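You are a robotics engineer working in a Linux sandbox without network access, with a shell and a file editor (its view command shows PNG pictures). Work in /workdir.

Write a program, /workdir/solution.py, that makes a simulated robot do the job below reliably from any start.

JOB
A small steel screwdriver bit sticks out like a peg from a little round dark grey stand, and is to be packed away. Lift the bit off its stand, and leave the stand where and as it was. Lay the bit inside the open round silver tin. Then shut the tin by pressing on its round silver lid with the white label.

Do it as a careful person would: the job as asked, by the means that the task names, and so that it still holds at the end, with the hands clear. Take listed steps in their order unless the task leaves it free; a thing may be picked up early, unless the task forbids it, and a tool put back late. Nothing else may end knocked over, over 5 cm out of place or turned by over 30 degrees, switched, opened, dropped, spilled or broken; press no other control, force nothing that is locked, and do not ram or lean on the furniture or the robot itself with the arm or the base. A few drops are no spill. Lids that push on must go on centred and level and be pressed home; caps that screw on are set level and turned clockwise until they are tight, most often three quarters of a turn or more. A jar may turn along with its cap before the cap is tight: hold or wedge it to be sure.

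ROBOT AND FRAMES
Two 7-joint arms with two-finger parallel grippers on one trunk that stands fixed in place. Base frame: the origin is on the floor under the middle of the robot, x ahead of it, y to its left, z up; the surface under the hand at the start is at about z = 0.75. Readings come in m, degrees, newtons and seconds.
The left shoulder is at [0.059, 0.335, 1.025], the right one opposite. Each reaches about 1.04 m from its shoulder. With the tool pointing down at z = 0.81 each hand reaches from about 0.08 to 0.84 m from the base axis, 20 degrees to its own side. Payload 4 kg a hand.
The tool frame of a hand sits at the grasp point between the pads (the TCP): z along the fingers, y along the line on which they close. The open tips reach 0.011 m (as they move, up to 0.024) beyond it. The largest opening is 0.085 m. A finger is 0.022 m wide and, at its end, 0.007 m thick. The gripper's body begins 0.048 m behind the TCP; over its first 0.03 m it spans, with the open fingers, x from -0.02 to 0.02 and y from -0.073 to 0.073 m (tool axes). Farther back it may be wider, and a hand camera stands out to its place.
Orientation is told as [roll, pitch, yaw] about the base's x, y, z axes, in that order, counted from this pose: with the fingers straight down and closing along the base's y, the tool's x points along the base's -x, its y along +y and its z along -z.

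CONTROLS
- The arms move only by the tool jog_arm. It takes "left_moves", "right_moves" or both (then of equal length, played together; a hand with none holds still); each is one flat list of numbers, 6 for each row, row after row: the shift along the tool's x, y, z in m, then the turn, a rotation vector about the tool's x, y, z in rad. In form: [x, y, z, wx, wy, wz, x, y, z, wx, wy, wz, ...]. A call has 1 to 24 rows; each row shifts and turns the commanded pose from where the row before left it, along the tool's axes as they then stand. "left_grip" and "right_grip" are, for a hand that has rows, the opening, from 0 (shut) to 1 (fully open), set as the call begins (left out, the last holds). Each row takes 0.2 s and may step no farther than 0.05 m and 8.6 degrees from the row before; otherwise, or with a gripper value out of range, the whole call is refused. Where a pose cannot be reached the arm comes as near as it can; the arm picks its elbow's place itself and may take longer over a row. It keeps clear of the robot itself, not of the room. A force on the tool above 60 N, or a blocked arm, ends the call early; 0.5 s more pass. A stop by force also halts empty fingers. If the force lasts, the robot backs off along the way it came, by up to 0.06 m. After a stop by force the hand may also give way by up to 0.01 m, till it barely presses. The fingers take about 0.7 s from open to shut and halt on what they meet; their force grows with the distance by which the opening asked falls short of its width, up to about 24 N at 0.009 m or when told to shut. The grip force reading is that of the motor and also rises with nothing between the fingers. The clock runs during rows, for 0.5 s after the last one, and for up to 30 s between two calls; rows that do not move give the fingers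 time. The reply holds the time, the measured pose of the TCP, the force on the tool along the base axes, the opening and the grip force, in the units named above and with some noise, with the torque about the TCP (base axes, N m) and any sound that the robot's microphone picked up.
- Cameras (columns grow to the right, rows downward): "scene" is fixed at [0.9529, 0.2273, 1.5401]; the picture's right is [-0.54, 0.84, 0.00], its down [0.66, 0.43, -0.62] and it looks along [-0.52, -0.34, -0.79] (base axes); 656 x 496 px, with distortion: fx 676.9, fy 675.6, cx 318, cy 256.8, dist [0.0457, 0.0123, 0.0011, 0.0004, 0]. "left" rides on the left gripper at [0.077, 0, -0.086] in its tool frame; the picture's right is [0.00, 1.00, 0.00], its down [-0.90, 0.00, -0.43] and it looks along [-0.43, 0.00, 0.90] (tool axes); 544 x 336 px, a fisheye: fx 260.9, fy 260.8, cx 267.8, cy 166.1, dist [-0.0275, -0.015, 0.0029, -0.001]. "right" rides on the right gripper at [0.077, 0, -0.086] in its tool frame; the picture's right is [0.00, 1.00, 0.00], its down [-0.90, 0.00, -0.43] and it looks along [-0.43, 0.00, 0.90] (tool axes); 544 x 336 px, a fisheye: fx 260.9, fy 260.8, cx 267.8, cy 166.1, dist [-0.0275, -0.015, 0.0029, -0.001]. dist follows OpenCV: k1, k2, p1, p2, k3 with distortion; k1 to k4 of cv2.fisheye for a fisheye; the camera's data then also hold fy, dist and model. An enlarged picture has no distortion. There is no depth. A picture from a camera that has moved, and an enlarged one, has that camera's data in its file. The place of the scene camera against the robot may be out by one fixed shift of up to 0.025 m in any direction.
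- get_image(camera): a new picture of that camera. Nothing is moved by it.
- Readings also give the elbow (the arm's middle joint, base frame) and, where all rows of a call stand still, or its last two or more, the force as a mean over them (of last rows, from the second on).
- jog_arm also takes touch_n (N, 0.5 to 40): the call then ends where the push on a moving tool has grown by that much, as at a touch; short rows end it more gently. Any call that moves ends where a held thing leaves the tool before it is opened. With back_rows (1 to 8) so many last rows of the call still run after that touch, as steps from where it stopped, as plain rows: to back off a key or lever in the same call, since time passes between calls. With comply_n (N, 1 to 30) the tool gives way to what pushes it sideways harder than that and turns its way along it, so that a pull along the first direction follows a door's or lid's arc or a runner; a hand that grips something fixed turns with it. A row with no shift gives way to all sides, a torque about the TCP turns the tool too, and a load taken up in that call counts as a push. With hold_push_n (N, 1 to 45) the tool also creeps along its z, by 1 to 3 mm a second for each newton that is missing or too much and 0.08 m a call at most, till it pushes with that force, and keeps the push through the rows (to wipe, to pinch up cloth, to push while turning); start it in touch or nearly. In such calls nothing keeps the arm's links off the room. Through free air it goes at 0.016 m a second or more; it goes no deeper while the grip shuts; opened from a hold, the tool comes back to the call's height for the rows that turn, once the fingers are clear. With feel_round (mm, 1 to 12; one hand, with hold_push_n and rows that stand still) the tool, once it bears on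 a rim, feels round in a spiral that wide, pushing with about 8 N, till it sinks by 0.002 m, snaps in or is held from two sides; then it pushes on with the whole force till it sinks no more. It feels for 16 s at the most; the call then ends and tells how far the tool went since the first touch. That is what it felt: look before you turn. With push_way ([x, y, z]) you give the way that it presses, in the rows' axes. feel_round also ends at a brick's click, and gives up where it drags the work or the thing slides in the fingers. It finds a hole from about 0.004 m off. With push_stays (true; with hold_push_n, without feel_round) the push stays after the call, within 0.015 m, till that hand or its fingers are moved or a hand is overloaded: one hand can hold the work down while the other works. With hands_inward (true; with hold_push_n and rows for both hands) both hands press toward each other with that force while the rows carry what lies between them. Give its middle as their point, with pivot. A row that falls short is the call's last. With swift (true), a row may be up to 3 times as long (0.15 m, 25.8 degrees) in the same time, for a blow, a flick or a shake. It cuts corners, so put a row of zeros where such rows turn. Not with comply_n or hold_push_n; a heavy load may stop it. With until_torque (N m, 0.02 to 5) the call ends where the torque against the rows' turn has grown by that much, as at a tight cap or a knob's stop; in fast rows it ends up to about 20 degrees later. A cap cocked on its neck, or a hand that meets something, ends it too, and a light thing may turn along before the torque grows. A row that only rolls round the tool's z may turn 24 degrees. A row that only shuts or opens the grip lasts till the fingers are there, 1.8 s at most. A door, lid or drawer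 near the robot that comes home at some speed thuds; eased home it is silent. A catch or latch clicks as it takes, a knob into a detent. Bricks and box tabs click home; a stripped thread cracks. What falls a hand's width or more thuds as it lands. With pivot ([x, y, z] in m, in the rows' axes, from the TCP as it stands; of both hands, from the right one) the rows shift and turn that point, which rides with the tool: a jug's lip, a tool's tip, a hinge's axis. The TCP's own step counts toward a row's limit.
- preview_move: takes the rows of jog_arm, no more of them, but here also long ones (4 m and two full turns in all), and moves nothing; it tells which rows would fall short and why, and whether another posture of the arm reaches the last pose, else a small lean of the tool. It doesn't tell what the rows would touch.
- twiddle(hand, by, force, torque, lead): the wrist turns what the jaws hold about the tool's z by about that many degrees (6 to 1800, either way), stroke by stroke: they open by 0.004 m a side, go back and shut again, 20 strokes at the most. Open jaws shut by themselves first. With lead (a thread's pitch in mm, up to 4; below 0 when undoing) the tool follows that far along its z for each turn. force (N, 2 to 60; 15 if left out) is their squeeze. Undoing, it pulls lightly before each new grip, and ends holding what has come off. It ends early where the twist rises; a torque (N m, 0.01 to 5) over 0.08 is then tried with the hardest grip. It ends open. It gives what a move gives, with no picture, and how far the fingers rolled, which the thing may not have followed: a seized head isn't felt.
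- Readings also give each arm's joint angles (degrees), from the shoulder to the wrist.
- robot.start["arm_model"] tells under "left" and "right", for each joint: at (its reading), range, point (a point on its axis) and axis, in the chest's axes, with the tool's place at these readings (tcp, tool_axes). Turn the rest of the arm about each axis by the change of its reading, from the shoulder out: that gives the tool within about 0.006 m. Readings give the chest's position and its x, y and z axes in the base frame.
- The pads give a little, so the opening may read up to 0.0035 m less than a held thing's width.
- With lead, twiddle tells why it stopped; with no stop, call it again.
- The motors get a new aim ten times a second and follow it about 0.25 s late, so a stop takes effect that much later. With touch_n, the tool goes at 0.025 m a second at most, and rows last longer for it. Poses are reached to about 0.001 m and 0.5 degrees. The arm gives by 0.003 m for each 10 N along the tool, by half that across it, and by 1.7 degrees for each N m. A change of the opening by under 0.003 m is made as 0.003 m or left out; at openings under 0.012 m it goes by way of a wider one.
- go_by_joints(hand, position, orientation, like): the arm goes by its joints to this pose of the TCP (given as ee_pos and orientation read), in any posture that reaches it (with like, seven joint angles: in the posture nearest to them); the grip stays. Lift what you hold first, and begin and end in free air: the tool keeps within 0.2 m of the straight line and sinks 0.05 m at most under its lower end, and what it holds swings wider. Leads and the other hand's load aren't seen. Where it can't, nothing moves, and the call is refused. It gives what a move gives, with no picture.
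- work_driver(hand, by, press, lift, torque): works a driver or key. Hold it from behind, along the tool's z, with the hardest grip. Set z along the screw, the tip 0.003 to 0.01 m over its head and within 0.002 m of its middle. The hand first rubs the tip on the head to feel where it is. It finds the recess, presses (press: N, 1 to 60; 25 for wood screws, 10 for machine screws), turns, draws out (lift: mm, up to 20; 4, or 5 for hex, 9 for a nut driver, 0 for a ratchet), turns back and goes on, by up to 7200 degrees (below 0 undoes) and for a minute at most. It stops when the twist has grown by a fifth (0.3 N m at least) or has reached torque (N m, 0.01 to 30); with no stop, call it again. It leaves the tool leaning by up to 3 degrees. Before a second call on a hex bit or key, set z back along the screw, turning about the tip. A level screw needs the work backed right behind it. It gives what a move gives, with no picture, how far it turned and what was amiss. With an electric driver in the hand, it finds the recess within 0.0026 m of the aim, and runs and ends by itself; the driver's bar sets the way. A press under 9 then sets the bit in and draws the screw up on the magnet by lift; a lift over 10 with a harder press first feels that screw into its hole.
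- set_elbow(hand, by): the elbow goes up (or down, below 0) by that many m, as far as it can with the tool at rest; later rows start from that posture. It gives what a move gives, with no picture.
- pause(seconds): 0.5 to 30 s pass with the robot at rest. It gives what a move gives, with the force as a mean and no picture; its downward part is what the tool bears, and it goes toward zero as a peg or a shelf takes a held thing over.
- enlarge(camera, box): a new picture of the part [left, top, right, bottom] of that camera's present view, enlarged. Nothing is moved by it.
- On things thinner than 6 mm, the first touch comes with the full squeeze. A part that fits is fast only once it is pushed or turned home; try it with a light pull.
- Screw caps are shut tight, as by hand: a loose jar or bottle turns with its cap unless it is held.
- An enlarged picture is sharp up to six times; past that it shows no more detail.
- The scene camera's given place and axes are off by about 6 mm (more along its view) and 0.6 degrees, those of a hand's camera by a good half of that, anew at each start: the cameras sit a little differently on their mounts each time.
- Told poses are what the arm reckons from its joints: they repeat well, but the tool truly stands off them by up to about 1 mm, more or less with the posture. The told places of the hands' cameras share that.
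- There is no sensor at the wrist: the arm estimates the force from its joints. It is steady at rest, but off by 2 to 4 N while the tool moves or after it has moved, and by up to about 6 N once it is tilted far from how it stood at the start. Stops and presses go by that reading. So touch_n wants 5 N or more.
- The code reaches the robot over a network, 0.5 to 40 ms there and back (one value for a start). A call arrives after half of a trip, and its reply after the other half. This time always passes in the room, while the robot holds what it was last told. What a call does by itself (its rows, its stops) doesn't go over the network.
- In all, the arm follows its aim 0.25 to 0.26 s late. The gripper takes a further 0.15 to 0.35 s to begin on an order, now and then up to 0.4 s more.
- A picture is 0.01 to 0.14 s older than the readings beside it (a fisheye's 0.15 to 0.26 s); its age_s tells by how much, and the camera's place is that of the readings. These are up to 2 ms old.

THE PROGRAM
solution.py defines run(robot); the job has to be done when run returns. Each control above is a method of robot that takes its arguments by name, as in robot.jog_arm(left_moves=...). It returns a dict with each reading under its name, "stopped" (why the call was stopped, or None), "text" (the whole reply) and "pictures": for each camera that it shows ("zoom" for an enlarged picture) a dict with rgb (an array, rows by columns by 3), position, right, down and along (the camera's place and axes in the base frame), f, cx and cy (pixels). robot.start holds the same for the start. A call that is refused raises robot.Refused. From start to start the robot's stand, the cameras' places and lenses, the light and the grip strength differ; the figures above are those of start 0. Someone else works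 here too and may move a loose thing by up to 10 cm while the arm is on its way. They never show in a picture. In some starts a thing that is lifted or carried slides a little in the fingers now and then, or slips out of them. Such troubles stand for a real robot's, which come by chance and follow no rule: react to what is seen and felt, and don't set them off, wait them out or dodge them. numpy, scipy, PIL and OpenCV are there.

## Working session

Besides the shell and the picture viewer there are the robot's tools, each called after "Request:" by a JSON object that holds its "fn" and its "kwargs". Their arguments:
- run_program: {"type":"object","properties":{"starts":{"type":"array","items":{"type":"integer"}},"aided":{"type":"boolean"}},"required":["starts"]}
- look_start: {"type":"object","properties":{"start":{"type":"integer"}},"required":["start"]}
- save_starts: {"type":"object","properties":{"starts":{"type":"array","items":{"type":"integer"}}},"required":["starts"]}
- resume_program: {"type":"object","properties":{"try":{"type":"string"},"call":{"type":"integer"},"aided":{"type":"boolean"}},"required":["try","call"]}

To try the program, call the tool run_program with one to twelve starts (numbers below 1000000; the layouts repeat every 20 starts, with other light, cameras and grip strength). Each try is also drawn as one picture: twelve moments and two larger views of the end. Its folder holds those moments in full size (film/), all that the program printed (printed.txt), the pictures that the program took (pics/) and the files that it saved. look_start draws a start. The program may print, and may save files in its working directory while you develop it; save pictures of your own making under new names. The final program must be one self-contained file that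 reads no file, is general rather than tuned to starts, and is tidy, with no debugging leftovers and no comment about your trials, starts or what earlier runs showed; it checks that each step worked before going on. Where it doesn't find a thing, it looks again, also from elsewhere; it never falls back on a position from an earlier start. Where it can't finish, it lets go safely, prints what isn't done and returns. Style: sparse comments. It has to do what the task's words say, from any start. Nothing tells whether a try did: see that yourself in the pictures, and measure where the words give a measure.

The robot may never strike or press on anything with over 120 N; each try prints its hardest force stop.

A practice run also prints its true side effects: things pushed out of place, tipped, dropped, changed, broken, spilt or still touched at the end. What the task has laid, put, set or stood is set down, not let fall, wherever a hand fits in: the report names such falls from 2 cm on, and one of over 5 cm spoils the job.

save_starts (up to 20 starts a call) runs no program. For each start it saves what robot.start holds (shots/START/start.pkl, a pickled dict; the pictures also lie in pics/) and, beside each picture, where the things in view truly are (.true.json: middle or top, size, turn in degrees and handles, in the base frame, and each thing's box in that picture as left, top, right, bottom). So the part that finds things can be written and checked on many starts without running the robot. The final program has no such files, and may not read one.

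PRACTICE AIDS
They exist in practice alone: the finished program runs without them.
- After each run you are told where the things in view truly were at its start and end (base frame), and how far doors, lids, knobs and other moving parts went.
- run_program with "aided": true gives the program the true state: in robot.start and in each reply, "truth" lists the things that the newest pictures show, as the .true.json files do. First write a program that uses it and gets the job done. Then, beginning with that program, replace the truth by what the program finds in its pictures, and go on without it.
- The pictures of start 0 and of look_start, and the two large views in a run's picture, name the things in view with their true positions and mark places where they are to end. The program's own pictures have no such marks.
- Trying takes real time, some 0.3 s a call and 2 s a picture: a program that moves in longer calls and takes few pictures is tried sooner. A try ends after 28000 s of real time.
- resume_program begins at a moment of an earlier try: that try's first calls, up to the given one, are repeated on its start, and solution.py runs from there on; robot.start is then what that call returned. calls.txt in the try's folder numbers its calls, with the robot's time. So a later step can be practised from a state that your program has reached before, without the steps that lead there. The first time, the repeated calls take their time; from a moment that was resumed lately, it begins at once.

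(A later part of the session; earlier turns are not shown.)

```bash
cd /workdir && sed -n 480,1000p dev/core.py
```

```text
    def travel(self, position, axes, opening=None):
        """Move through free air, starting again from the easy posture if the wrist has run out of travel."""
        try:
            self.move(position, axes, opening, step=0.02 if self.least_gap else 0.04)
        except Blocked:
            if self.least_gap:
                raise
            self.park()
            self.move(position, axes, opening)

    def viewpoint(self, point, distance, turn=0, tilt=25, roll=180, above=0):
        """A pose from which the camera has the point so many degrees above the middle of its picture."""
        changes = product(range(-20, 41, 5), range(-60, 61, 15))
        for more_tilt, more_turn in sorted(changes, key=lambda change: 3 * abs(change[0]) + abs(change[1])):
            axes = pose(self.radial(point) + turn + more_turn, np.clip(tilt + more_tilt, 5, 55), roll)
            sight = axes @ Rotation.from_euler('y', above, degrees=True).apply(SIGHT)
            position = point - axes @ LENS - distance * sight
            position += sight * max(LOWEST_VIEWPOINT - position[2], 0) / sight[2]
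            if self.reaches(position, axes):
                return position, axes
        raise Blocked(f'the {self.name} hand cannot look at {np.round(point, 3)}')

    def let_go(self):
        """Set down whatever is held, open the fingers and get out of the way."""
        if self.least_gap:
            self.least_gap = 0.0
            drop = np.clip(self.position[2] - self.table - 0.01, 0, 0.24)
            self.jog([np.r_[self.goal[1].T @ (-UP * drop / 24), 0, 0, 0]] * 24, touch_n=6)
            self.goal = self.position, self.axes
        self.grip(min(self.gap + 12 * MM, WIDEST))
        self.park()


# The job

class Job:
    def __init__(self, robot):
        self.scene = Camera(robot, 'scene')
        self.left, self.right = Arm(robot, 'left'), Arm(robot, 'right')
        self.places = {}
        self.undone = ['the bit is not in the tin', 'the tin is not shut']

    def run(self):
        for arm in (self.left, self.right):
            arm.grip(WIDEST)
            arm.park()
        for thing, arm in ((TIN, self.left), (LID, self.left), (STAND, self.right)):
            self.search(arm, thing)
        self.calibrate(self.left)
        self.left.park()
        self.calibrate(self.right)
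        self.pack_bit()
        self.undone.pop(0)
        self.right.park()
        self.shut_tin()
        self.undone.pop(0)
        self.left.park()

    # Finding things

    def measure(self, camera, thing, guess, reach=12 * MM):
        fit = best_fit(camera.zoom(guess, thing.radius + reach), thing, guess, reach)
        if fit and (thing is not LID or camera is self.scene):
            return fit._replace(centre=fit.view.on_level(fit.centre, guess[2]))
        return fit

    def lookouts(self, arm, thing):
        """Cameras to look with, each with the middle and half width of the area to search."""
        if thing in self.places:
            place = self.places[thing]
            yield arm, place, 0.16
            arm.shift(0.04 * UP - 0.05 * heading(arm.radial(place)))
            yield arm, place, 0.16
        yield self.scene, WORKSPACE, 0.5
        for x, y in product((0.5, 0.75), (0.2, 0, -0.2)):
            place = np.array([x, y, TABLE])
            arm.rise(TABLE + 0.18)
            arm.travel(*arm.viewpoint(place, 0.32))
            yield arm, place, 0.25

    def search(self, arm, thing):
        for camera, middle, half in self.lookouts(arm, thing):
            for guess in round_candidates(camera.wide(), thing, middle, half):
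                fit = self.measure(camera, thing, guess)
                if fit and (thing is STAND or has_label(fit) == (thing is LID)):
                    self.places[thing] = fit.centre
                    return
        raise Unfinished(f'the {thing.name} was not found')

    def approach(self, arm, thing, pose_for, opening=None):
        """Go to pose_for(the thing's place) until the thing is seen there, and return its outline."""
        for _ in range(7):
            place = self.places[thing]
            if thing is not LID:
                place = at_height(place, arm.table + thing.heights[0])
            arm.travel(*pose_for(place), opening)
            fit = self.measure(arm, thing, place)
            if fit is None:
                self.search(arm, thing)
                continue
            self.places[thing] = fit.centre
            if apart(fit.centre, place) < 6 * MM:
                return fit
        raise Unfinished(f'the {thing.name} could not be measured')

    def clutter(self, arm, point, ignore):
        """Look over the table round the point; the result tells how much of a footprint is taken."""
        arm.travel(*arm.viewpoint(point, 0.24, tilt=10, above=15), WIDEST)
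        view = arm.wide()

        def taken(points):
            grey = view.greyness(points) * ~arm.behind_fingers(points)
            for thing, place in self.places.items():
                inside = apart(points, place) < thing.radius + 2 * MM
                grey = np.where(inside, thing is not ignore, grey)
            return grey.mean()

        return taken

    def calibrate(self, arm):
        """Find how the hand's camera sits on its mount from five views of the tin."""
        side = arm.side
        views = [(0.16, 0, 25, 180, 20), (0.18, 0, 25, 90 * side, 0), (0.21, 25 * side, 25, 10 * side, 0),
                 (0.2, 0, 35, 90 * side, 0), (0.19, 0, 50, 180, 0)]
        for _ in range(3):
            fits = [self.approach(arm, TIN, lambda tin: arm.viewpoint(tin, 0.18))]
            for view in views:
                arm.travel(*arm.viewpoint(self.places[TIN], *view))
                fits.append(self.measure(arm, TIN, self.places[TIN]))
            fits = [fit for fit in fits if fit]
            if len(fits) < 5:
                continue
            mount, rim, error = solve_mount(fits)
            if error < 0.45 * MM and abs(rim[2] - TIN_DEPTH - TABLE) < 8 * MM:
                arm.mount, arm.table, self.places[TIN] = mount, rim[2] - TIN_DEPTH, rim
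                return
            self.search(arm, TIN)
        raise Unfinished(f'the views of the {arm.name} camera do not agree')

    # The bit

    def pack_bit(self):
        arm = self.right
        bit = None
        for _ in range(8):
            try:
                ends = self.pick_bit(bit) if bit else self.pull_bit()
                if ends is not None:
                    self.lay_bit(ends)
            except Dropped:
                print('The bit slipped out of the fingers; looking for it.')
            arm.rise(arm.table + 0.08)
            if self.bit_in_tin(arm):
                return
            bit = self.find_bit()
        raise Unfinished('the bit could not be brought into the tin')

    def stand_grips(self):
        """Tool axes for the hand that holds the stand, lying low over free table, and the one that pulls."""
        stand = at_height(self.places[STAND], TABLE)
        usual = self.left.radial(stand) - 14
        taken = self.clutter(self.right, stand - 0.09 * heading(usual), STAND)

        def cost(azimuth):
            reachable = all(arm.reaches(by_corner(stand + 0.03 * UP, axes, 0.01), axes)
                            for arm, axes in ((self.left, pose(azimuth, 63)), (self.right, pose(azimuth + 97, 40))))
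            return (taken(footprint(stand, azimuth, (-0.17, 0.015), (0, 0.05)))
                    + abs(azimuth - usual) / 2000 + (not reachable))

        azimuth = min(usual + np.arange(-40, 56, 5), key=cost)
        return pose(azimuth, 63), pose(azimuth + 97, 40)

    def hold_stand(self):
        """Pinch the stand's foot with the left hand; returns the right hand's pose for the bit."""
        left, right = self.left, self.right
        for _ in range(4):
            holder, puller = self.stand_grips()

            def foot(stand):
                return by_corner(at_height(stand, left.table + 2 * MM), holder, 2 * STAND.radius)

            def shank(stand):
                return by_corner(at_height(stand, right.table + BIT_FOOT_ON_STAND + 16 * MM), puller, 4 * MM)

            planned = self.places[STAND]
            seen = self.approach(right, STAND, lambda stand: (shank(stand) - 0.05 * puller[:, 2] + 0.04 * UP, puller))
            if apart(seen.centre, planned) > 0.02:
                continue
            right.move(shank(seen.centre) - 0.12 * puller[:, 2] + 0.06 * UP, opening=13 * MM)
            left.travel(foot(seen.centre) - 0.2 * holder[:, 2] + 0.05 * UP, holder, 45 * MM)
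            fit = self.approach(left, STAND, lambda stand: (foot(stand) - 0.04 * holder[:, 2] + 0.04 * UP, holder))
            if apart(fit.centre, seen.centre) < 7 * MM:
                left.move(foot(fit.centre) + 6 * MM * UP, step=0.01)
                fit = self.measure(left, STAND, fit.centre)
                if fit and apart(fit.centre, seen.centre) < 7 * MM:
                    left.move(foot(fit.centre), step=2 * MM)
                    if left.grasp(0, 24 * MM, 31 * MM):
                        return shank(seen.centre), puller
            self.leave_stand()
        raise Unfinished('the stand could not be held')

    def leave_stand(self):
        left = self.left
        left.grip(45 * MM)
        left.shift(0.01 * UP - 0.06 * left.goal[1][:, 2], step=0.01)
        left.shift(0.03 * UP - 0.14 * left.goal[1][:, 2])
        left.park()

    def pull_bit(self):
        """Draw the bit out of the held stand; returns its ends in the tool frame, or None."""
        arm = self.right
        position, axes = self.hold_stand()
        ends = None
        for _ in range(2):
            arm.move(position + 0.04 * UP - 0.02 * axes[:, 2], axes, 13 * MM)
            arm.move(position + 0.015 * UP, step=0.01)
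            arm.move(position, step=3 * MM)
            try:
                if arm.grasp(0, 1.5 * MM, 6 * MM):
                    arm.shift(5 * MM * UP, step=MM)
                    arm.shift(16 * MM * UP, step=2 * MM)
                    ends = [-HALF_FINGER, 0, finger_reach(4 * MM)] + np.outer([-16 * MM, BIT_LENGTH - 16 * MM], axes[2])
                    break
            except Dropped:
                print('The fingers slid off the bit.')
            arm.grip(13 * MM)
            arm.move(position + 0.04 * UP, step=0.01)
        self.leave_stand()
        return ends

    def lay_bit(self, ends):
        """Turn the bit nearly level, lower it to the tin's floor and let go."""
        arm = self.right
        upright = abs(arm.axes[2] @ (ends[1] - ends[0])) > BIT_LENGTH / 2
        tip = finger_reach(4 * MM)
        fingers = np.array(list(product((-HALF_FINGER, HALF_FINGER), [0], (tip, tip - 24 * MM))))

        def over(point, azimuth, axes, height):
            points = np.vstack([ends @ axes.T - BIT_RADIUS * UP, fingers @ axes.T])
            along = points @ heading(azimuth)
            middle = (along.min() + along.max()) / 2 * heading(azimuth)
            return at_height(point - middle, arm.table + height - points[:, 2].min()), axes

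        azimuth = arm.radial(self.places[TIN]) - (22 if upright else 0)
        axes = pose(azimuth, 25, 0 if upright else 180)
        if upright:
            halfway = (arm.position + self.places[TIN]) / 2
            arm.travel(*over(halfway, azimuth, pose(azimuth + 20, 28, -90), 33 * MM))
        tin = self.approach(arm, TIN, lambda tin: over(tin, azimuth, axes, 35 * MM)).centre
        arm.move(*over(tin, azimuth, axes, 28 * MM), step=5 * MM)
        arm.move(*over(tin, azimuth, axes, 8 * MM), step=5 * MM)
        arm.move(*over(tin, azimuth, axes, 2.5 * MM), step=MM)
        arm.grip(13 * MM)
        arm.shift(0.04 * UP, step=0.01)
        if upright:
            arm.travel(*arm.viewpoint(tin, 0.2, roll=-90))

    def lies_in(self, tin, floor):
        lying, _ = fit_bit([tin.view], at_height(tin.centre, floor), 28 * MM, 29.5 * MM)
        return lying.score > 0.3

    def bit_in_tin(self, arm):
        for tilt in (25, 32):
            tin = self.approach(arm, TIN, lambda tin: arm.viewpoint(tin, 0.16, tilt=tilt), WIDEST)
            if self.lies_in(tin, arm.table + MM):
                return True
        return False

    def find_bit(self):
        """Search the table from the tin to the stand, then farther out; None if it is nowhere."""
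        arm = self.right
        tin, stand = (at_height(self.places[thing], arm.table) for thing in (TIN, STAND))
        aside = 0.12 * heading(bearing(stand - tin) + 90)
        areas = [tin + (stand - tin) * part + aside * side
                 for side, part in [(0, 0.5), (0, 0.1), (0, 0.9), (-1, 0.8), (-1, 0.2), (1, 0.2), (1, 0.6)]]
        tried = []
        for area in areas:
            arm.travel(*arm.viewpoint(area, 0.27, tilt=20, above=8), WIDEST)
            for place in small_things(arm.zoom(area, 0.11), area, 0.1, self.places)[:3]:
                if all(apart(place, other) > 0.01 for other in tried):
                    tried.append(place)
                    bit = self.examine_bit(place)
                    if bit.score > 0.55:
                        return bit
        return None

    def examine_bit(self, place):
        arm = self.right
        views = []
        for turn, tilt in ((0, 25), (-25, 50), (35, 45)):
            arm.travel(*arm.viewpoint(place, 0.17, turn, tilt))
            views.append(arm.zoom(place, 0.035))
        return max(fit_bit(views, place, 16 * MM), key=lambda bit: bit.score)

    def pick_bit(self, bit):
        """Take the bit off the table; returns its ends in the tool frame, or None."""
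        arm = self.right
        upright = bit.axis is UP
        radial = arm.radial(bit.centre)
        taken = self.clutter(arm, bit.centre, None)
        plans = []
        for turn, tilt, slide in product(range(-80, 81, 5), (40,) if upright else (25, 35, 45), (0, -5 * MM, 5 * MM)):
            axes = pose(radial + turn, tilt)
            askew = 0 if upright else np.degrees(np.arcsin(abs(axes[:, 1] @ bit.axis)))
            point = bit.centre + (9 * MM * UP if upright else slide * bit.axis - 1.5 * MM * UP)
            position = by_corner(point, axes, 4 * MM)
            if askew < 40 and arm.reaches(position + 0.03 * UP, axes):
                cost = (10 * taken(footprint(point, radial + turn, (-0.02, 0.018), (0.006, 0.018)))
                        + (askew / 30) ** 2 + (turn / 90) ** 2 + tilt / 40 + abs(slide) / 0.01)
                plans.append((cost, position, axes))
        if not plans:
            raise Unfinished('the bit lies out of reach')
        _, position, axes = min(plans, key=lambda plan: plan[0])
        arm.travel(position + 0.05 * UP, axes, 17 * MM)
        arm.move(position + 8 * MM * UP, step=0.01)
        arm.move(position, step=2 * MM)
        if not arm.grasp(0, 1.5 * MM, 6.5 * MM):
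            arm.grip(17 * MM)
            return None
        axis = UP if upright else heading(bearing(axes[:, 2]))
        middle = bit.centre + (BIT_LENGTH / 2 if upright else BIT_RADIUS) * UP - arm.position
        ends = (middle + np.outer([-BIT_LENGTH / 2, BIT_LENGTH / 2], axis)) @ axes
        arm.shift(0.036 * UP, step=6 * MM)
        return ends

    # The lid

    def shut_tin(self):
        arm = self.left
        bias = self.sight_tin()
        for _ in range(8):
            lid = self.examine_lid()
            if self.lid_rise(lid) is not None and self.lid_rise(lid) < 4.5 * MM:
                if arm.snapped:
                    return
                self.press_lid(lid)
                continue
            try:
                if self.pick_lid(lid):
                    self.set_lid(bias)
            except Dropped:
                print('The lid slipped out of the fingers; looking for it.')
                arm.grip(WIDEST)
            arm.rise(arm.table + 0.08)
        raise Unfinished('the lid could not be pressed home')

    def over_tin(self, tin, back=0.0):
        """The pose that carries the lid level above the tin, or so far short of it."""
        azimuth = self.left.radial(tin) - 25
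        axes = pose(azimuth, 25)
        return by_corner(tin + 12 * MM * UP - (back + 2.5 * MM) * heading(azimuth), axes, 67 * MM), axes

    def sight_tin(self):
        """The lid will hide the tin from above: learn how that view differs from one taken short of it."""
        arm = self.left
        arm.travel(self.over_tin(self.places[TIN])[0] + 0.08 * UP, self.over_tin(self.places[TIN])[1])
        for _ in range(3):
            above = self.approach(arm, TIN, self.over_tin, 67 * MM)
            short = self.approach(arm, TIN, lambda tin: self.over_tin(tin, 0.075))
            if apart(above.centre, short.centre) < 2.5 * MM:
                arm.rise(arm.table + 0.08)
                return above.centre - short.centre
        raise Unfinished('the tin does not stay in one place')

    def examine_lid(self):
        arm = self.left
        for turn in (0, -30, 30):
            fits = [self.approach(arm, LID, lambda lid: arm.viewpoint(lid, 0.17, turn), WIDEST)]
            arm.travel(*arm.viewpoint(fits[0].centre, 0.18, turn, 50))
            fits.append(self.measure(arm, LID, fits[0].centre))
            lid = fits[1] and join_fits(fits, LID)
            if lid:
                self.places[LID] = lid.centre
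                return lid
        raise Unfinished('the lid could not be measured')

    def lid_rise(self, lid):
        """How far the highest edge of a lid that covers the tin stands above its rim."""
        rise = lid.centre[2] - self.left.table - TIN_DEPTH
        return rise + LID.radius * norm(lid.lean) if rise > -2 * MM else None

    def pick_lid(self, lid):
        arm = self.left
        lean = lid.lean if norm(lid.lean) > np.radians(3) else np.zeros(2)
        frame = tilted(lean)
        centre = lid.centre
        if not lean.any() and centre[2] < arm.table + LID_DEPTH + 3 * MM:
            centre = at_height(centre, arm.table + LID_DEPTH)
        taken = self.clutter(arm, at_height(centre, arm.table), LID)
        usual = arm.radial(centre) - 25

        def grasp_pose(centre, azimuth):
            axes = frame @ pose(azimuth, 25)
            corner = centre - frame @ ((LID_DEPTH - MM) * UP + 2.5 * MM * heading(azimuth))
            return by_corner(corner, axes, 67 * MM), axes

        def cost(azimuth):
            in_the_way = sum(taken(footprint(at_height(centre, arm.table), azimuth, (-0.01 - spare, 0.02 + spare),
                                             (0.037, 0.052 + spare))) for spare in (0, 0.008, 0.016))
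            return (4 * in_the_way * (centre[2] < arm.table + TIN_DEPTH) + 5 * abs(lean @ heading(azimuth + 90)[:2])
                    + abs(azimuth - usual) / 600 + 10 * (not arm.reaches(*grasp_pose(centre, azimuth))))

        azimuth = min(usual + np.arange(-70, 111, 5), key=cost)
        position, axes = grasp_pose(centre, azimuth)
        arm.travel(position + 0.07 * UP, axes, WIDEST)
        arm.move(position + 0.025 * UP, step=0.02)
        again = self.measure(arm, LID, centre)
        if not again or apart(again.view.on_level(again.centre, centre[2]), centre) > 5 * MM:
            return False
        position, _ = grasp_pose(again.view.on_level(again.centre, centre[2]), azimuth)
        arm.move(position, step=4 * MM)
        if not arm.grasp(58 * MM, 62 * MM, 72 * MM):
            arm.grip(WIDEST)
            return False
        arm.shift(max(arm.table + 0.04 + LID.radius * norm(lean) - centre[2], 0.012) * UP, step=6 * MM)
        return True

    def set_lid(self, bias):
        """Centre the held lid over the tin by sight, lower it over the rim and let go."""
        arm = self.left
        tin = self.approach(arm, TIN, lambda tin: self.over_tin(tin, 0.075)).centre + bias
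        arm.move(*self.over_tin(tin), step=0.015)
        self.places[LID] = tin + (11 * MM + LID_DEPTH) * UP
        lid = self.measure(arm, LID, self.places[LID], 8 * MM)
        if lid is None:
            raise Unfinished('the lid cannot be seen in the hand')
        held = arm.axes.T @ (lid.centre - arm.position)
        over_rim = tin + (LID_DEPTH + 2.5 * MM + LID.radius * norm(lid.lean)) * UP
        arm.shift(over_rim - lid.centre, step=2 * MM)
        for _ in range(4):
            error = at_height(tin - arm.position - arm.axes @ held, 0)
            if norm(error) < 0.45 * MM:
                break
            arm.shift(0.7 * error)
        arm.snapped = False
        arm.shift((tin[2] - 0.5 * MM - over_rim[2]) * UP, step=MM)
        arm.rub(2.5 * MM)
        arm.grip(WIDEST)
        self.places[LID] = tin + 2 * MM * UP

    def press_lid(self, lid):
        """Press on the lid's middle, harder and harder, until it snaps home."""
        arm = self.left
        axes = pose(arm.radial(lid.centre) - 25, 25)
        touch = by_corner(lid.centre + MM * UP, axes, 13 * MM)
        arm.travel(touch + 0.025 * UP, axes, 13 * MM)
        again = self.measure(arm, LID, lid.centre)
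        if again and apart(again.centre, lid.centre) < 4 * MM:
            arm.move(touch + 3 * MM * UP, step=8 * MM)
            unloaded = arm.force[2]
            while not arm.snapped and arm.force[2] - unloaded < 47 and arm.goal[0][2] > touch[2] - 0.06:
                arm.shift(-4 * MM * UP, step=2 * MM)
            arm.move(touch + 0.01 * UP, step=5 * MM)
        arm.rise(arm.table + 0.08)


def run(robot):
    job = Job(robot)
    try:
        job.run()
        print('The bit lies in the tin and the lid is pressed home.')
    except (Unfinished, robot.Refused) as trouble:
        print(f'Not done: {" and ".join(job.undone) or "the hands are not parked"} ({trouble}).')
        for arm in (job.left, job.right):
            try:
                arm.let_go()
            except (Unfinished, robot.Refused) as trouble:
                print(f'The {arm.name} hand is not clear ({trouble}).')
```

```bash
cd /workdir && cat dev/hooks.py dev/t_offset.py dev/dump.py; ls dev runs | head -120
```

```text
# ---- dev hooks
import pickle, traceback, time
np.set_printoptions(precision=4, suppress=True, linewidth=200)
LOG=[];TRUTH={};FAULT={}
def say(*a):
    with open('say.txt','a') as f: print(*a,file=f)
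class Spy:
    def __init__(s,robot): s.r=robot; s.start=robot.start; s.Refused=robot.Refused; s.clock=0; s.n=0
    def __getattr__(s,name):
        def call(**kw):
            r=getattr(s.r,name)(**kw); s.n+=1
            s.clock=r.get('clock',s.clock)
            tr=r.get('truth')
            if tr:
                for t in (tr['things'] if isinstance(tr,dict) else tr): TRUTH[t['name']]=t
            if name=='preview_move' and 'every row is in reach' not in r['text']: say('   PREVIEW',r['text'][:400])
            if name in('jog_arm','go_by_joints'):
                h=kw.get('hand') or ('left' if 'left_moves' in kw else 'right')
                say('  #%d'%s.n,name[:3],h[0],r['clock'],r[h+'_ee_pos'],r[h+'_orientation'],'F',r[h+'_force'],'gap',r[h+'_finger_gap'],'q',[round(q) for q in r[h+'_joint angles']],r['stopped'] or '',*[l for l in r['text'].split('\n') if l.startswith('heard')])
            if name in('get_image','enlarge'):
                p=list(r['pictures'].values())[-1] if name=='get_image' else r['pictures']['zoom']
                LOG.append(dict(tag='%d'%s.n,h=kw['camera'],zoom=p,truth={k:dict(v) for k,v in TRUTH.items()}))
            return r
        return call
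def brief(v):
    if isinstance(v,Fit): return 'Fit(%s lean %s share %.2f)'%(v.centre,np.degrees(v.lean).round(1),v.share)
    if isinstance(v,Round): return v.name
    if isinstance(v,Camera): return v.name
    if isinstance(v,Bit): return 'Bit(%.2f %s %s)'%(v.score,v.centre,v.axis.round(2))
    if isinstance(v,(list,tuple)): return '['+', '.join(brief(x) for x in v[:8])+']'
    if isinstance(v,np.ndarray): return str(v).replace('\n','') if v.size<10 else 'arr'
    if callable(v) or isinstance(v,(View,Job,dict)): return '.'
    return str(v)
def traced(f,enter=False):
    def g(*a,**k):
        if enter: say('>',f.__name__,*[brief(x) for x in a])
        t=time.process_time();r=f(*a,**k)
        say('<',f.__name__,*[brief(x) for x in a],'=',brief(r),'%.1fs'%(time.process_time()-t),'pic',len(LOG)-1)
        return r
    return g
for n in 'measure lid_rise examine_bit bit_in_tin examine_lid sight_tin'.split(): setattr(Job,n,traced(getattr(Job,n)))
for n in 'search calibrate stand_grips hold_stand pull_bit lay_bit find_bit pick_bit pick_lid set_lid press_lid'.split(): setattr(Job,n,traced(getattr(Job,n),True))
for n in 'solve_mount has_label small_things fit_bit round_candidates'.split(): globals()[n]=traced(globals()[n])
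_run=run
def run(robot):
    try: _run(Spy(robot))
    finally: pickle.dump(LOG,open('log.pkl','wb'))

# ---- lid placing tolerance
def job_run(self):
    for arm in (self.left,self.right): arm.grip(WIDEST); arm.park()
    self.search(self.left,TIN);self.search(self.left,LID);self.calibrate(self.left)
    rng=np.random.default_rng(int(abs(self.left.home[0][0])*1e4))
    arm=self.left;bias=self.sight_tin();lid=self.examine_lid()
    for d in (1.2,1.5,2.0,2.5,0):
        a=rng.uniform(0,360)
        if not self.pick_lid(lid): print('pick failed');arm.rise(arm.table+0.08);lid=self.examine_lid();continue
        try:self.set_lid(bias+d*MM*heading(a))
        except Dropped: print('dropped');arm.grip(WIDEST)
        arm.rise(arm.table+0.08);lid=self.examine_lid();t=TRUTH['tin lid'];r=self.lid_rise(lid)
        print(d,'dir %d'%((a-arm.radial(lid.centre)+25)%360),'rise %.1f lean %.1f'%((r or 0)*1e3,np.degrees(norm(lid.lean))),'true',t['centre'],t['tilt'],TRUTH['spares tin']['centre'][:2],arm.snapped)
        if arm.snapped:break
Job.run=job_run
import pickle,sys,cv2,numpy as np
run=sys.argv[1];key=sys.argv[2];out=sys.argv[3];cols=int(sys.argv[4]);W=int(sys.argv[5]);tags=sys.argv[6:]
ims=[]
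for r in run.split(','):
  for e in pickle.load(open('runs/%s/log.pkl'%r,'rb')):
    if tags and e['tag'] not in tags:continue
    p=e.get(key)
    if p is None:continue
    im=cv2.resize(np.ascontiguousarray(p['rgb'][...,::-1]),(W,int(W*p['rgb'].shape[0]/p['rgb'].shape[1])),interpolation=cv2.INTER_AREA)
    cv2.putText(im,r[-7:]+' '+e['tag']+e['h'][0],(3,14),0,0.45,(0,255,0),1);ims.append(im)
H=max(i.shape[0] for i in ims)
rows=-(-len(ims)//cols);M=np.zeros((rows*H,cols*W,3),np.uint8)
for k,i in enumerate(ims):M[k//cols*H:k//cols*H+i.shape[0],k%cols*W:k%cols*W+W]=i
cv2.imwrite(out,M);print(M.shape)
dev:
base.py
clear.py
clear2.py
collect1.py
core.py
dump.py
hooks.py
kin.py
lidgrasp_exp.py
make.sh
mont.py
t_all.py
t_bit.py
t_blob.py
t_cal.py
t_coarse.py
t_free.py
t_id.py
t_lid.py
t_offset.py
t_polar.py
t_scene.py
vis.py

runs:
002_start1
003_start1
004_start19
005_start1
006_start1
007_start1
008_start1
009_start0
009_start5
010_start20
010_start21
010_start22
010_start23
010_start24
010_start25
010_start26
010_start27
010_start28
010_start29
010_start30
010_start31
011_start24
012_start25
013_start30
014_start23
014_start28
014_start31
015_start10
015_start2
015_start3
015_start4
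015_start6
015_start7
015_start8
015_start9
016_start21
017_start22
017_start24
017_start25
017_start26
017_start30
017_start31
018_start0
018_start1
018_start2
018_start3
019_start2
019_start3
019_start4
```

```bash
cd /workdir && grep -n -A14 '^> pick_lid' runs/019_start3/say.txt | cut -c1-210 | head -90; cat runs/019_start3/printed.txt
```

```text
46:> pick_lid . Fit([0.5376 0.1303 0.7578] lean [-0.6  1. ] share 0.93)
47-  #64 jog l 60.5 [0.4828, 0.1533, 0.8926] [-0.1, 9.9, 156.9] F [-2.5, -0.9, -1.7] gap 0.0852 q [-18, 40, -63, 107, 49, 53, -44] 
48-  #68 jog l 63.2 [0.538, 0.1298, 0.8416] [0.0, 24.9, 126.9] F [-1.6, -1.9, -1.1] gap 0.0852 q [-26, 53, -65, 110, 68, 34, -20] 
49-  #70 jog l 64.3 [0.5373, 0.1295, 0.7967] [0.0, 24.9, 127.0] F [-0.4, -2.2, 0.4] gap 0.0852 q [-22, 55, -58, 112, 77, 28, -28] 
50-< measure . left lid [0.5376 0.1303 0.7574] = Fit([0.5385 0.1301 0.7588] lean [0. 0.] share 0.93) 0.0s pic 20
51-  #74 jog l 67.5 [0.5382, 0.1301, 0.7713] [-0.1, 24.9, 127.0] F [-0.9, -1.7, -1.2] gap 0.0852 q [-20, 57, -53, 112, 83, 25, -33] 
52-  #75 jog l 69.3 [0.5384, 0.1298, 0.7757] [-0.5, 25.1, 126.8] F [-2.5, 0.5, 5.7] gap 0.0652 q [-20, 56, -54, 113, 83, 25, -33] 
53-  #77 jog l 71.1 [0.5385, 0.1298, 0.8047] [-0.3, 25.0, 126.9] F [0.0, -0.3, -2.9] gap 0.0644 q [-23, 54, -58, 112, 75, 29, -26] 
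54-< pick_lid . Fit([0.5376 0.1303 0.7578] lean [-0.6  1. ] share 0.93) = True 0.1s pic 20
55-> set_lid . [0.0001 0.0014 0.    ]
56-  #79 jog l 72.2 [0.5374, 0.0819, 0.8044] [-0.3, 25.0, 123.7] F [-0.4, 0.0, -1.7] gap 0.0644 q [-17, 56, -59, 108, 75, 31, -27] 
57-< measure . left tin [0.5784 0.0197 0.7724] = Fit([0.5783 0.0195 0.7724] lean [0. 0.] share 1.00) 0.0s pic 21
58-  #83 jog l 75.6 [0.5782, 0.0203, 0.8053] [-0.3, 25.0, 123.7] F [-1.0, -1.0, -1.5] gap 0.0644 q [-8, 61, -60, 96, 71, 37, -23] 
59-< measure . left lid [0.5784 0.0209 0.7904] 0.008 = Fit([0.58   0.0171 0.7869] lean [ 0.6 -1.1] share 0.85) 0.3s pic 22
60-  #87 jog l 78.0 [0.5773, 0.0247, 0.8006] [-0.3, 25.0, 123.7] F [-0.6, -1.9, -1.3] gap 0.0644 q [-9, 61, -59, 97, 72, 36, -23] 
--
74:> pick_lid . Fit([0.5782 0.0193 0.7748] lean [-0.8  1.1] share 1.00)
75-  #110 jog l 94.3 [0.5277, 0.0502, 0.8926] [0.4, 9.9, 148.9] F [-0.2, -1.4, -1.3] gap 0.0852 q [0, 46, -54, 90, 45, 57, -35] 
76-  #114 jog l 96.8 [0.5787, 0.0191, 0.8592] [0.0, 24.9, 123.6] F [-0.1, -1.4, -1.7] gap 0.0852 q [-8, 54, -59, 93, 57, 39, -13] 
77-  #116 jog l 98.0 [0.5781, 0.0188, 0.8134] [0.1, 24.8, 123.7] F [0.3, 0.0, 0.0] gap 0.0852 q [-6, 57, -55, 95, 62, 34, -17] 
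78-< measure . left lid [0.5782 0.0193 0.7748] = Fit([0.579  0.0193 0.7757] lean [0. 0.] share 0.93) 0.0s pic 26
79-  #120 jog l 101.0 [0.5789, 0.0188, 0.7889] [0.1, 24.9, 123.7] F [0.2, -1.4, -0.8] gap 0.0852 q [-5, 58, -51, 96, 65, 30, -19] 
80-  #121 jog l 102.9 [0.5796, 0.0187, 0.7909] [-0.2, 25.0, 123.5] F [-0.3, -1.7, 2.1] gap 0.0672 q [-5, 58, -51, 96, 65, 30, -19] 
81-  #123 jog l 104.0 [0.5791, 0.0195, 0.8049] [-0.1, 25.0, 123.6] F [1.1, -1.1, -2.4] gap 0.0672 q [-6, 57, -53, 96, 63, 32, -18] 
82-< pick_lid . Fit([0.5782 0.0193 0.7748] lean [-0.8  1.1] share 1.00) = True 0.1s pic 26
83-> set_lid . [-0.0003  0.0019  0.    ]
84-  #125 jog l 105.4 [0.5364, 0.0821, 0.8044] [0.0, 25.0, 123.6] F [0.1, -1.8, -0.7] gap 0.0672 q [-14, 52, -52, 109, 67, 25, -21] 
85-< measure . left tin [0.5783 0.0195 0.7724] = Fit([0.5788 0.0183 0.7724] lean [0. 0.] share 1.00) 0.0s pic 27
86-  #129 jog l 108.0 [0.5794, 0.0202, 0.8041] [-0.1, 24.9, 123.6] F [-0.9, -1.1, -1.0] gap 0.0672 q [-6, 57, -52, 96, 62, 32, -17] 
87-< measure . left lid [0.5785 0.0202 0.7904] 0.008 = Fit([0.5803 0.0203 0.789 ] lean [3.8 1.6] share 0.93) 0.3s pic 28
88-  #133 jog l 110.5 [0.5768, 0.0196, 0.7998] [0.0, 25.0, 123.6] F [0.5, -1.8, 0.2] gap 0.0672 q [-5, 57, -52, 96, 63, 31, -18] 
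--
104:> pick_lid . Fit([0.575  0.0131 0.7748] lean [-0.7  0.9] share 1.00)
105-  #160 jog l 129.5 [0.5245, 0.0445, 0.892] [0.2, 10.0, 147.9] F [-0.7, -1.0, -0.8] gap 0.0852 q [3, 43, -49, 90, 41, 55, -31] 
106-  #164 jog l 132.1 [0.5754, 0.0133, 0.8589] [0.0, 25.0, 123.1] F [-0.6, -1.5, -1.7] gap 0.0852 q [-6, 51, -54, 94, 51, 35, -9] 
107-  #166 jog l 133.2 [0.575, 0.0127, 0.8139] [0.0, 25.0, 123.2] F [0.7, -0.9, -0.9] gap 0.0852 q [-3, 54, -48, 96, 55, 29, -12] 
108-< measure . left lid [0.575  0.0131 0.7748] = Fit([0.5758 0.013  0.7758] lean [0. 0.] share 0.96) 0.0s pic 33
109-  #170 jog l 136.2 [0.5756, 0.013, 0.7881] [0.0, 25.0, 123.2] F [1.5, -0.2, -0.1] gap 0.0852 q [-1, 56, -45, 96, 57, 26, -14] 
110-  #171 jog l 138.2 [0.5762, 0.0127, 0.7923] [-0.2, 25.0, 123.0] F [0.7, -0.5, 3.1] gap 0.0656 q [-2, 55, -46, 96, 57, 26, -14] 
111-  #173 jog l 139.2 [0.5755, 0.0135, 0.8023] [0.2, 24.7, 123.2] F [0.8, -1.7, -2.8] gap 0.0584 q [-2, 55, -47, 96, 55, 28, -13] stopped in row 3 (left hand): the held thing left the tool; the commanded pose 
112-  #174 jog l 140.9 [0.5757, 0.0135, 0.8024] [0.2, 24.7, 123.3] F [0.9, -1.9, -2.4] gap 0.0704 q [-2, 55, -47, 96, 55, 28, -13] 
113-  #176 jog l 141.8 [0.5753, 0.0139, 0.8301] [0.1, 24.7, 123.3] F [1.7, -1.1, -2.6] gap 0.0704 q [-4, 53, -50, 95, 52, 32, -10] 
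114-  #178 jog l 143.2 [0.5073, 0.0558, 0.9498] [-0.1, 24.8, 123.2] F [1.0, -1.4, -3.0] gap 0.0704 q [-18, 38, -66, 103, 41, 40, -6] 
115-  #179 go_ l 145.9 [0.45, 0.3307, 1.0] [-0.1, 10.1, -180.0] F [-0.6, -3.1, -0.9] gap 0.0704 q [-18, 8, -20, 108, 4, 54, -4] 
116-  #180 jog r 147.3 [0.4502, -0.3298, 1.0002] [-0.1, 10.1, -180.0] F [-0.8, 0.5, 1.5] gap 0.0852 q [-16, 8, -18, 108, 3, 54, -3] 
117-  #181 go_ r 148.0 [0.4502, -0.3298, 1.0001] [-0.1, 10.1, -180.0] F [-0.9, 0.5, 1.5] gap 0.0852 q [-16, 8, -18, 108, 3, 54, -3] 
dropped
1.2 dir 113 rise 3.2 lean 1.3 true [0.581, 0.019, 0.771] 0 [0.581, 0.019] False
dropped
1.5 dir 137 rise 3.1 lean 1.2 true [0.578, 0.013, 0.771] 0 [0.578, 0.013] False
Not done: the bit is not in the tin and the tin is not shut (the left hand lost what it held).
```

```bash
cd /workdir && for r in runs/017_start2[245] runs/017_start3[01] runs/018_start* runs/019_start*; do echo $r; awk '/^> pick_lid/{c=0;f=1} f&&/#/{c++; a[c]=$0} /^< pick_lid/{f=0; for(i=c-2;i<=c;i++) print a[i]}' $r/say.txt | sed -e 's/ q \[[^]]*\]//' | cut -c1-150; done
```

```text
runs/017_start22
  #179 jog l 165.6 [0.5924, 0.18, 0.7708] [0.3, 25.1, 133.9] F [-1.4, 2.5, 1.4] gap 0.0848 
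  #180 jog l 167.6 [0.5921, 0.1802, 0.771] [0.3, 25.1, 133.9] F [-1.1, 1.5, 3.7] gap 0.0685 
  #182 jog l 169.3 [0.5921, 0.1814, 0.8039] [0.3, 25.1, 133.9] F [-0.7, 2.0, -1.0] gap 0.0685 
runs/017_start24
  #179 jog l 176.4 [0.6414, 0.13, 0.7712] [0.0, 25.0, -114.6] F [-0.2, -0.3, 0.8] gap 0.0853 
  #180 jog l 177.8 [0.6414, 0.13, 0.7713] [0.0, 25.0, -114.6] F [-0.2, -0.2, 0.9] gap 0.0672 
  #182 jog l 179.6 [0.6412, 0.1297, 0.8038] [0.0, 25.0, -114.6] F [-0.2, -0.4, -2.0] gap 0.0672 
runs/017_start25
  #176 jog l 171.1 [0.5911, 0.1785, 0.7711] [0.0, 25.1, 133.5] F [0.8, -2.3, -0.4] gap 0.0853 
  #177 jog l 172.4 [0.5911, 0.1787, 0.7713] [0.0, 25.1, 133.5] F [0.8, -2.3, 0.1] gap 0.0688 
  #179 jog l 174.2 [0.591, 0.1787, 0.8045] [0.0, 25.1, 133.6] F [-0.2, -1.8, -1.1] gap 0.0688 
runs/017_start30
  #221 jog l 208.6 [0.6413, 0.1298, 0.7714] [-0.2, 25.0, 135.6] F [0.7, 0.5, 2.0] gap 0.0852 
  #222 jog l 209.9 [0.6411, 0.1299, 0.7727] [-0.3, 25.0, 135.5] F [0.5, 1.6, 1.7] gap 0.0679 
  #224 jog l 211.7 [0.641, 0.1297, 0.8049] [-0.2, 25.1, 135.6] F [2.8, 0.4, 0.0] gap 0.0679 
runs/017_start31
  #195 jog l 184.5 [0.5887, 0.1797, 0.7708] [-0.1, 25.0, 133.7] F [-0.8, -2.5, -0.5] gap 0.0853 
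  #196 jog l 185.8 [0.5897, 0.1803, 0.7719] [-0.4, 25.0, 133.6] F [0.2, 0.0, 1.1] gap 0.0676 
  #198 jog l 187.6 [0.5886, 0.1797, 0.804] [-0.1, 25.0, 133.7] F [1.5, -1.6, -2.4] gap 0.0676 
runs/018_start0
  #78 jog l 70.3 [0.5405, 0.1291, 0.7729] [0.0, 24.9, 107.2] F [0.5, 1.1, 2.3] gap 0.085 
  #79 jog l 71.4 [0.5411, 0.129, 0.7741] [-0.2, 25.0, 107.1] F [1.4, 0.9, 4.0] gap 0.0679 
  #81 jog l 73.1 [0.5408, 0.1304, 0.8059] [0.0, 24.9, 107.2] F [-1.2, 0.2, -1.0] gap 0.0679 
  #118 jog l 102.6 [0.5805, 0.0189, 0.7906] [0.1, 24.8, 123.9] F [-0.1, -0.7, 1.0] gap 0.085 
  #119 jog l 103.9 [0.5806, 0.0189, 0.7908] [0.1, 24.8, 123.9] F [0.1, -0.8, 1.2] gap 0.0679 
  #121 jog l 105.0 [0.5802, 0.0193, 0.8062] [0.1, 24.8, 123.9] F [-1.5, -0.4, -0.3] gap 0.0679 
  #164 jog l 137.4 [0.5779, 0.0175, 0.7916] [-0.1, 31.8, 178.6] F [-1.5, 0.3, 0.4] gap 0.085 
  #165 jog l 138.7 [0.5779, 0.0175, 0.7917] [-0.1, 31.8, 178.6] F [-0.9, 0.4, 0.4] gap 0.0675 
  #167 jog l 140.0 [0.5779, 0.0177, 0.8102] [-0.1, 31.8, 178.6] F [-1.2, -0.8, 0.1] gap 0.0675 
  #206 jog l 171.9 [0.58, 0.0186, 0.794] [-0.2, 32.4, 138.5] F [0.1, -0.1, 0.9] gap 0.085 
  #207 jog l 173.7 [0.5797, 0.0181, 0.7965] [-0.3, 32.5, 138.3] F [0.5, -0.8, 3.3] gap 0.0589 
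  #208 jog l 175.5 [0.5798, 0.019, 0.7938] [0.2, 32.4, 138.6] F [-1.4, -1.0, 0.4] gap 0.085 
  #234 jog l 194.0 [0.5903, 0.0307, 0.7893] [-0.2, 24.7, 125.1] F [0.2, -0.3, 1.7] gap 0.085 
  #235 jog l 195.1 [0.5908, 0.0314, 0.7894] [-0.2, 24.7, 125.1] F [1.8, -0.2, 0.7] gap 0.0675 
  #237 jog l 196.2 [0.5906, 0.031, 0.8069] [-0.2, 24.7, 125.1] F [0.6, -0.8, -0.7] gap 0.0675 
runs/018_start1
  #79 jog l 68.4 [0.6391, 0.1291, 0.7712] [0.0, 24.7, 125.3] F [1.6, -0.8, 0.4] gap 0.0853 
  #80 jog l 69.5 [0.6391, 0.1291, 0.7715] [0.1, 24.8, 125.3] F [1.4, -0.7, 1.0] gap 0.0687 
  #82 jog l 71.2 [0.6394, 0.1289, 0.8046] [0.0, 24.8, 125.3] F [2.5, -1.0, 0.1] gap 0.0687 
  #125 jog l 100.3 [0.6818, 0.0192, 0.7877] [-0.2, 24.9, 128.0] F [2.4, 0.2, 0.0] gap 0.0853 
  #126 jog l 101.6 [0.6818, 0.0192, 0.788] [-0.2, 24.9, 128.0] F [2.4, 0.2, 0.6] gap 0.0687 
  #128 jog l 102.8 [0.6812, 0.0194, 0.8035] [-0.2, 24.9, 128.0] F [1.6, 0.1, -2.0] gap 0.0687 
  #163 jog l 129.5 [0.6797, 0.0186, 0.7906] [-0.3, 30.1, 177.5] F [1.3, 0.4, 1.6] gap 0.0853 
  #164 jog l 130.8 [0.6797, 0.0186, 0.7906] [-0.3, 30.1, 177.5] F [1.2, 0.4, 1.8] gap 0.0683 
  #166 jog l 132.0 [0.6796, 0.0184, 0.8073] [-0.3, 30.1, 177.5] F [-0.8, 2.1, -0.2] gap 0.0683 
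  #201 jog l 160.2 [0.687, 0.0198, 0.7906] [0.1, 19.4, -137.1] F [1.4, 1.2, 0.2] gap 0.0853 
  #202 jog l 162.0 [0.6871, 0.0199, 0.7906] [0.1, 19.5, -137.1] F [1.3, 1.3, 0.2] gap 0.0673 
  #204 jog l 163.2 [0.6867, 0.0198, 0.8072] [0.1, 19.4, -137.1] F [0.1, 1.6, 0.1] gap 0.0673 
  #241 jog l 194.7 [0.6849, 0.0198, 0.791] [0.2, 34.3, 108.5] F [3.2, -0.9, 0.4] gap 0.0853 
  #242 jog l 196.0 [0.6851, 0.0199, 0.7912] [0.2, 34.2, 108.0] F [3.2, -0.7, 0.3] gap 0.068 
  #244 jog l 198.1 [0.6848, 0.0197, 0.809] [0.2, 34.3, 108.0] F [3.1, 1.2, 1.6] gap 0.068 
runs/018_start2
  #79 jog l 71.3 [0.5891, 0.1801, 0.7711] [0.0, 24.9, 118.7] F [-0.1, 0.2, 0.8] gap 0.0853 
  #80 jog l 72.5 [0.5891, 0.1801, 0.7712] [0.1, 24.9, 118.7] F [0.1, 0.3, 1.1] gap 0.0676 
  #82 jog l 74.2 [0.5891, 0.1804, 0.8044] [0.1, 24.9, 118.7] F [-2.4, 0.7, 1.0] gap 0.0676 
  #125 jog l 104.8 [0.6275, 0.0702, 0.7906] [0.2, 31.1, -170.1] F [0.3, 0.5, -0.3] gap 0.0853 
  #126 jog l 106.1 [0.6277, 0.0703, 0.7913] [0.3, 31.1, -170.0] F [0.5, 0.8, 0.4] gap 0.0676 
  #128 jog l 107.3 [0.6282, 0.0703, 0.8081] [0.2, 31.1, -170.1] F [0.6, 1.5, 1.4] gap 0.0676 
  #165 jog l 138.0 [0.6299, 0.0742, 0.7903] [0.1, 31.4, 100.4] F [-1.7, 0.6, 2.7] gap 0.0853 
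  #166 jog l 139.1 [0.6299, 0.0742, 0.7906] [0.1, 31.4, 100.3] F [-1.7, 0.7, 2.9] gap 0.0685 
  #168 jog l 140.3 [0.6297, 0.0742, 0.8077] [0.1, 31.4, 100.3] F [0.1, 1.1, 0.5] gap 0.0685 
  #205 jog l 170.9 [0.6307, 0.0742, 0.7894] [0.8, 33.0, 85.9] F [-1.3, 0.2, 2.5] gap 0.0853 
  #206 jog l 172.1 [0.6306, 0.0743, 0.7896] [0.8, 33.0, 85.9] F [-1.5, 0.1, 3.0] gap 0.0687 
  #208 jog l 173.5 [0.6311, 0.074, 0.808] [0.8, 33.0, 85.9] F [-1.4, 1.6, 2.1] gap 0.0687 
  #251 jog l 207.4 [0.6264, 0.0705, 0.79] [0.2, 33.1, 179.8] F [-2.8, -0.9, 2.6] gap 0.0853 
  #252 jog l 208.7 [0.626, 0.0707, 0.7913] [0.2, 33.1, -179.7] F [-2.2, -1.5, 2.3] gap 0.0687 
  #254 jog l 209.9 [0.6263, 0.0708, 0.809] [0.2, 33.1, -179.7] F [-1.4, 0.3, 1.7] gap 0.0687 
runs/018_start3
  #74 jog l 69.7 [0.5381, 0.1306, 0.771] [-0.2, 25.0, 112.0] F [-0.3, -0.6, -0.9] gap 0.0852 
  #75 jog l 70.8 [0.5381, 0.1306, 0.7723] [-0.2, 25.0, 112.0] F [-0.5, -0.9, -1.2] gap 0.0676 
  #77 jog l 72.5 [0.5386, 0.1312, 0.8052] [-0.2, 25.0, 112.0] F [-0.4, -0.7, -3.0] gap 0.0676 
  #120 jog l 105.2 [0.5784, 0.0242, 0.7912] [-0.2, 30.9, 98.7] F [0.4, -1.1, 0.4] gap 0.0852 
  #121 jog l 106.4 [0.5785, 0.024, 0.7925] [-0.2, 30.9, 98.7] F [0.3, -1.1, 0.1] gap 0.0672 
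  #123 jog l 107.5 [0.5788, 0.0249, 0.8089] [-0.2, 31.0, 98.7] F [0.0, -1.1, -2.9] gap 0.0672 
  #158 jog l 136.7 [0.5762, 0.0238, 0.7912] [-0.6, 31.1, 123.5] F [1.1, -1.1, -1.3] gap 0.0852 
  #159 jog l 138.0 [0.5762, 0.0238, 0.7913] [-0.6, 31.1, 123.5] F [1.1, -1.1, -1.1] gap 0.0672 
  #161 jog l 139.1 [0.5764, 0.0239, 0.8087] [-0.6, 31.1, 123.5] F [0.8, -1.0, -3.6] gap 0.0672 
  #204 jog l 171.0 [0.5738, 0.0225, 0.7903] [-0.9, 36.0, 158.1] F [-0.1, -1.7, -0.7] gap 0.0852 
  #205 jog l 172.4 [0.5737, 0.0226, 0.7911] [-0.9, 36.0, 158.0] F [-0.3, -1.4, -0.6] gap 0.068 
  #207 jog l 173.7 [0.5741, 0.0218, 0.8112] [-0.9, 36.0, 158.1] F [-0.4, -2.0, -2.6] gap 0.068 
  #242 jog l 204.8 [0.5746, 0.0215, 0.7911] [-0.9, 33.7, 172.9] F [-1.0, -2.1, -0.8] gap 0.0852 
  #243 jog l 206.2 [0.5749, 0.0216, 0.7913] [-0.9, 33.7, 172.9] F [-1.0, -2.2, -1.0] gap 0.0676 
  #245 jog l 207.5 [0.5745, 0.0218, 0.8094] [-0.9, 33.6, 172.9] F [-0.2, -2.9, -1.6] gap 0.0676 
runs/019_start2
  #79 jog l 72.0 [0.5892, 0.18, 0.771] [0.0, 25.0, 123.7] F [-1.3, 1.3, 0.2] gap 0.0853 
  #80 jog l 73.1 [0.5894, 0.1799, 0.7721] [0.1, 25.0, 123.7] F [-0.8, 0.4, 1.5] gap 0.068 
  #82 jog l 74.9 [0.5887, 0.1804, 0.8044] [0.0, 25.0, 123.7] F [-0.4, 0.6, 2.1] gap 0.068 
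  #122 jog l 107.4 [0.628, 0.0695, 0.7903] [-0.1, 30.2, -170.1] F [0.5, 1.7, 1.5] gap 0.0853 
  #123 jog l 108.7 [0.629, 0.0691, 0.7914] [0.0, 30.2, -170.1] F [0.3, 0.9, 1.5] gap 0.0687 
  #125 jog l 109.9 [0.6287, 0.0699, 0.8069] [-0.1, 30.1, -170.1] F [-2.8, 0.4, -0.3] gap 0.0687 
  #161 jog l 141.2 [0.63, 0.0706, 0.7886] [0.2, 24.9, 130.1] F [-1.8, -0.4, 1.2] gap 0.0853 
  #162 jog l 142.4 [0.63, 0.0706, 0.7889] [0.1, 25.0, 130.1] F [-1.7, -0.4, 1.7] gap 0.0687 
  #164 jog l 143.6 [0.6307, 0.0705, 0.8048] [0.1, 24.9, 130.1] F [-1.5, 0.2, 2.0] gap 0.0687 
  #190 jog l 162.8 [0.6289, 0.0714, 0.7832] [-4.2, 31.7, 133.3] F [-2.2, 0.6, 2.7] gap 0.0853 
  #191 jog l 164.8 [0.6289, 0.0714, 0.783] [-4.2, 31.7, 133.3] F [-2.4, 0.8, 2.7] gap 0.064 
  #193 jog l 166.5 [0.6283, 0.0707, 0.8101] [-4.2, 31.7, 133.3] F [-0.8, 1.9, 1.9] gap 0.064 
runs/019_start3
  #74 jog l 67.5 [0.5382, 0.1301, 0.7713] [-0.1, 24.9, 127.0] F [-0.9, -1.7, -1.2] gap 0.0852 
  #75 jog l 69.3 [0.5384, 0.1298, 0.7757] [-0.5, 25.1, 126.8] F [-2.5, 0.5, 5.7] gap 0.0652 
  #77 jog l 71.1 [0.5385, 0.1298, 0.8047] [-0.3, 25.0, 126.9] F [0.0, -0.3, -2.9] gap 0.0644 
  #120 jog l 101.0 [0.5789, 0.0188, 0.7889] [0.1, 24.9, 123.7] F [0.2, -1.4, -0.8] gap 0.0852 
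  #121 jog l 102.9 [0.5796, 0.0187, 0.7909] [-0.2, 25.0, 123.5] F [-0.3, -1.7, 2.1] gap 0.0672 
  #123 jog l 104.0 [0.5791, 0.0195, 0.8049] [-0.1, 25.0, 123.6] F [1.1, -1.1, -2.4] gap 0.0672 
runs/019_start4
  #74 jog l 69.4 [0.6413, 0.1305, 0.7714] [-0.1, 24.9, 125.7] F [1.1, -2.3, 1.5] gap 0.0853 
  #75 jog l 70.7 [0.6413, 0.1305, 0.7717] [-0.1, 24.9, 125.7] F [0.5, -2.1, 2.0] gap 0.0689 
  #77 jog l 72.5 [0.6412, 0.1307, 0.8046] [-0.1, 25.0, 125.7] F [-1.4, -1.7, 0.0] gap 0.0689 
  #121 jog l 105.3 [0.6814, 0.0205, 0.7891] [-0.1, 24.8, 128.0] F [-0.3, -0.7, 0.4] gap 0.0853 
  #122 jog l 106.7 [0.6817, 0.0206, 0.7899] [0.0, 24.8, 128.1] F [0.1, -0.5, 1.4] gap 0.0684 
  #124 jog l 107.8 [0.6807, 0.0204, 0.8043] [-0.1, 24.8, 128.1] F [0.3, -1.3, -0.7] gap 0.0684 
  #168 jog l 142.6 [0.6839, 0.0178, 0.7905] [0.1, 21.2, -166.7] F [0.1, 0.0, 1.2] gap 0.0848 
  #169 jog l 143.9 [0.6847, 0.0188, 0.791] [0.1, 21.2, -166.7] F [0.2, -0.7, 2.1] gap 0.0676 
  #171 jog l 145.0 [0.6844, 0.0184, 0.806] [0.1, 21.2, -166.7] F [-0.4, -1.4, -1.8] gap 0.0676 
  #215 jog l 181.8 [0.6831, 0.0122, 0.7912] [-0.3, 16.9, 77.9] F [-0.1, -1.9, 1.4] gap 0.0853 
  #216 jog l 183.4 [0.6831, 0.0122, 0.7915] [-0.3, 16.9, 77.9] F [0.0, -2.0, 1.5] gap 0.0671 
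  #218 jog l 184.6 [0.683, 0.012, 0.8095] [-0.3, 16.9, 77.9] F [0.4, -1.2, -1.3] gap 0.0671 
  #262 jog l 220.5 [0.6912, 0.0184, 0.7914] [0.1, 16.9, -147.0] F [-0.1, -1.3, 3.4] gap 0.0853 
  #263 jog l 221.8 [0.6913, 0.0184, 0.7919] [0.1, 16.9, -147.0] F [0.1, -1.4, 3.7] gap 0.0681 
  #265 jog l 223.0 [0.6912, 0.018, 0.8096] [0.1, 16.9, -147.0] F [1.0, -0.7, 0.8] gap 0.0681 
```

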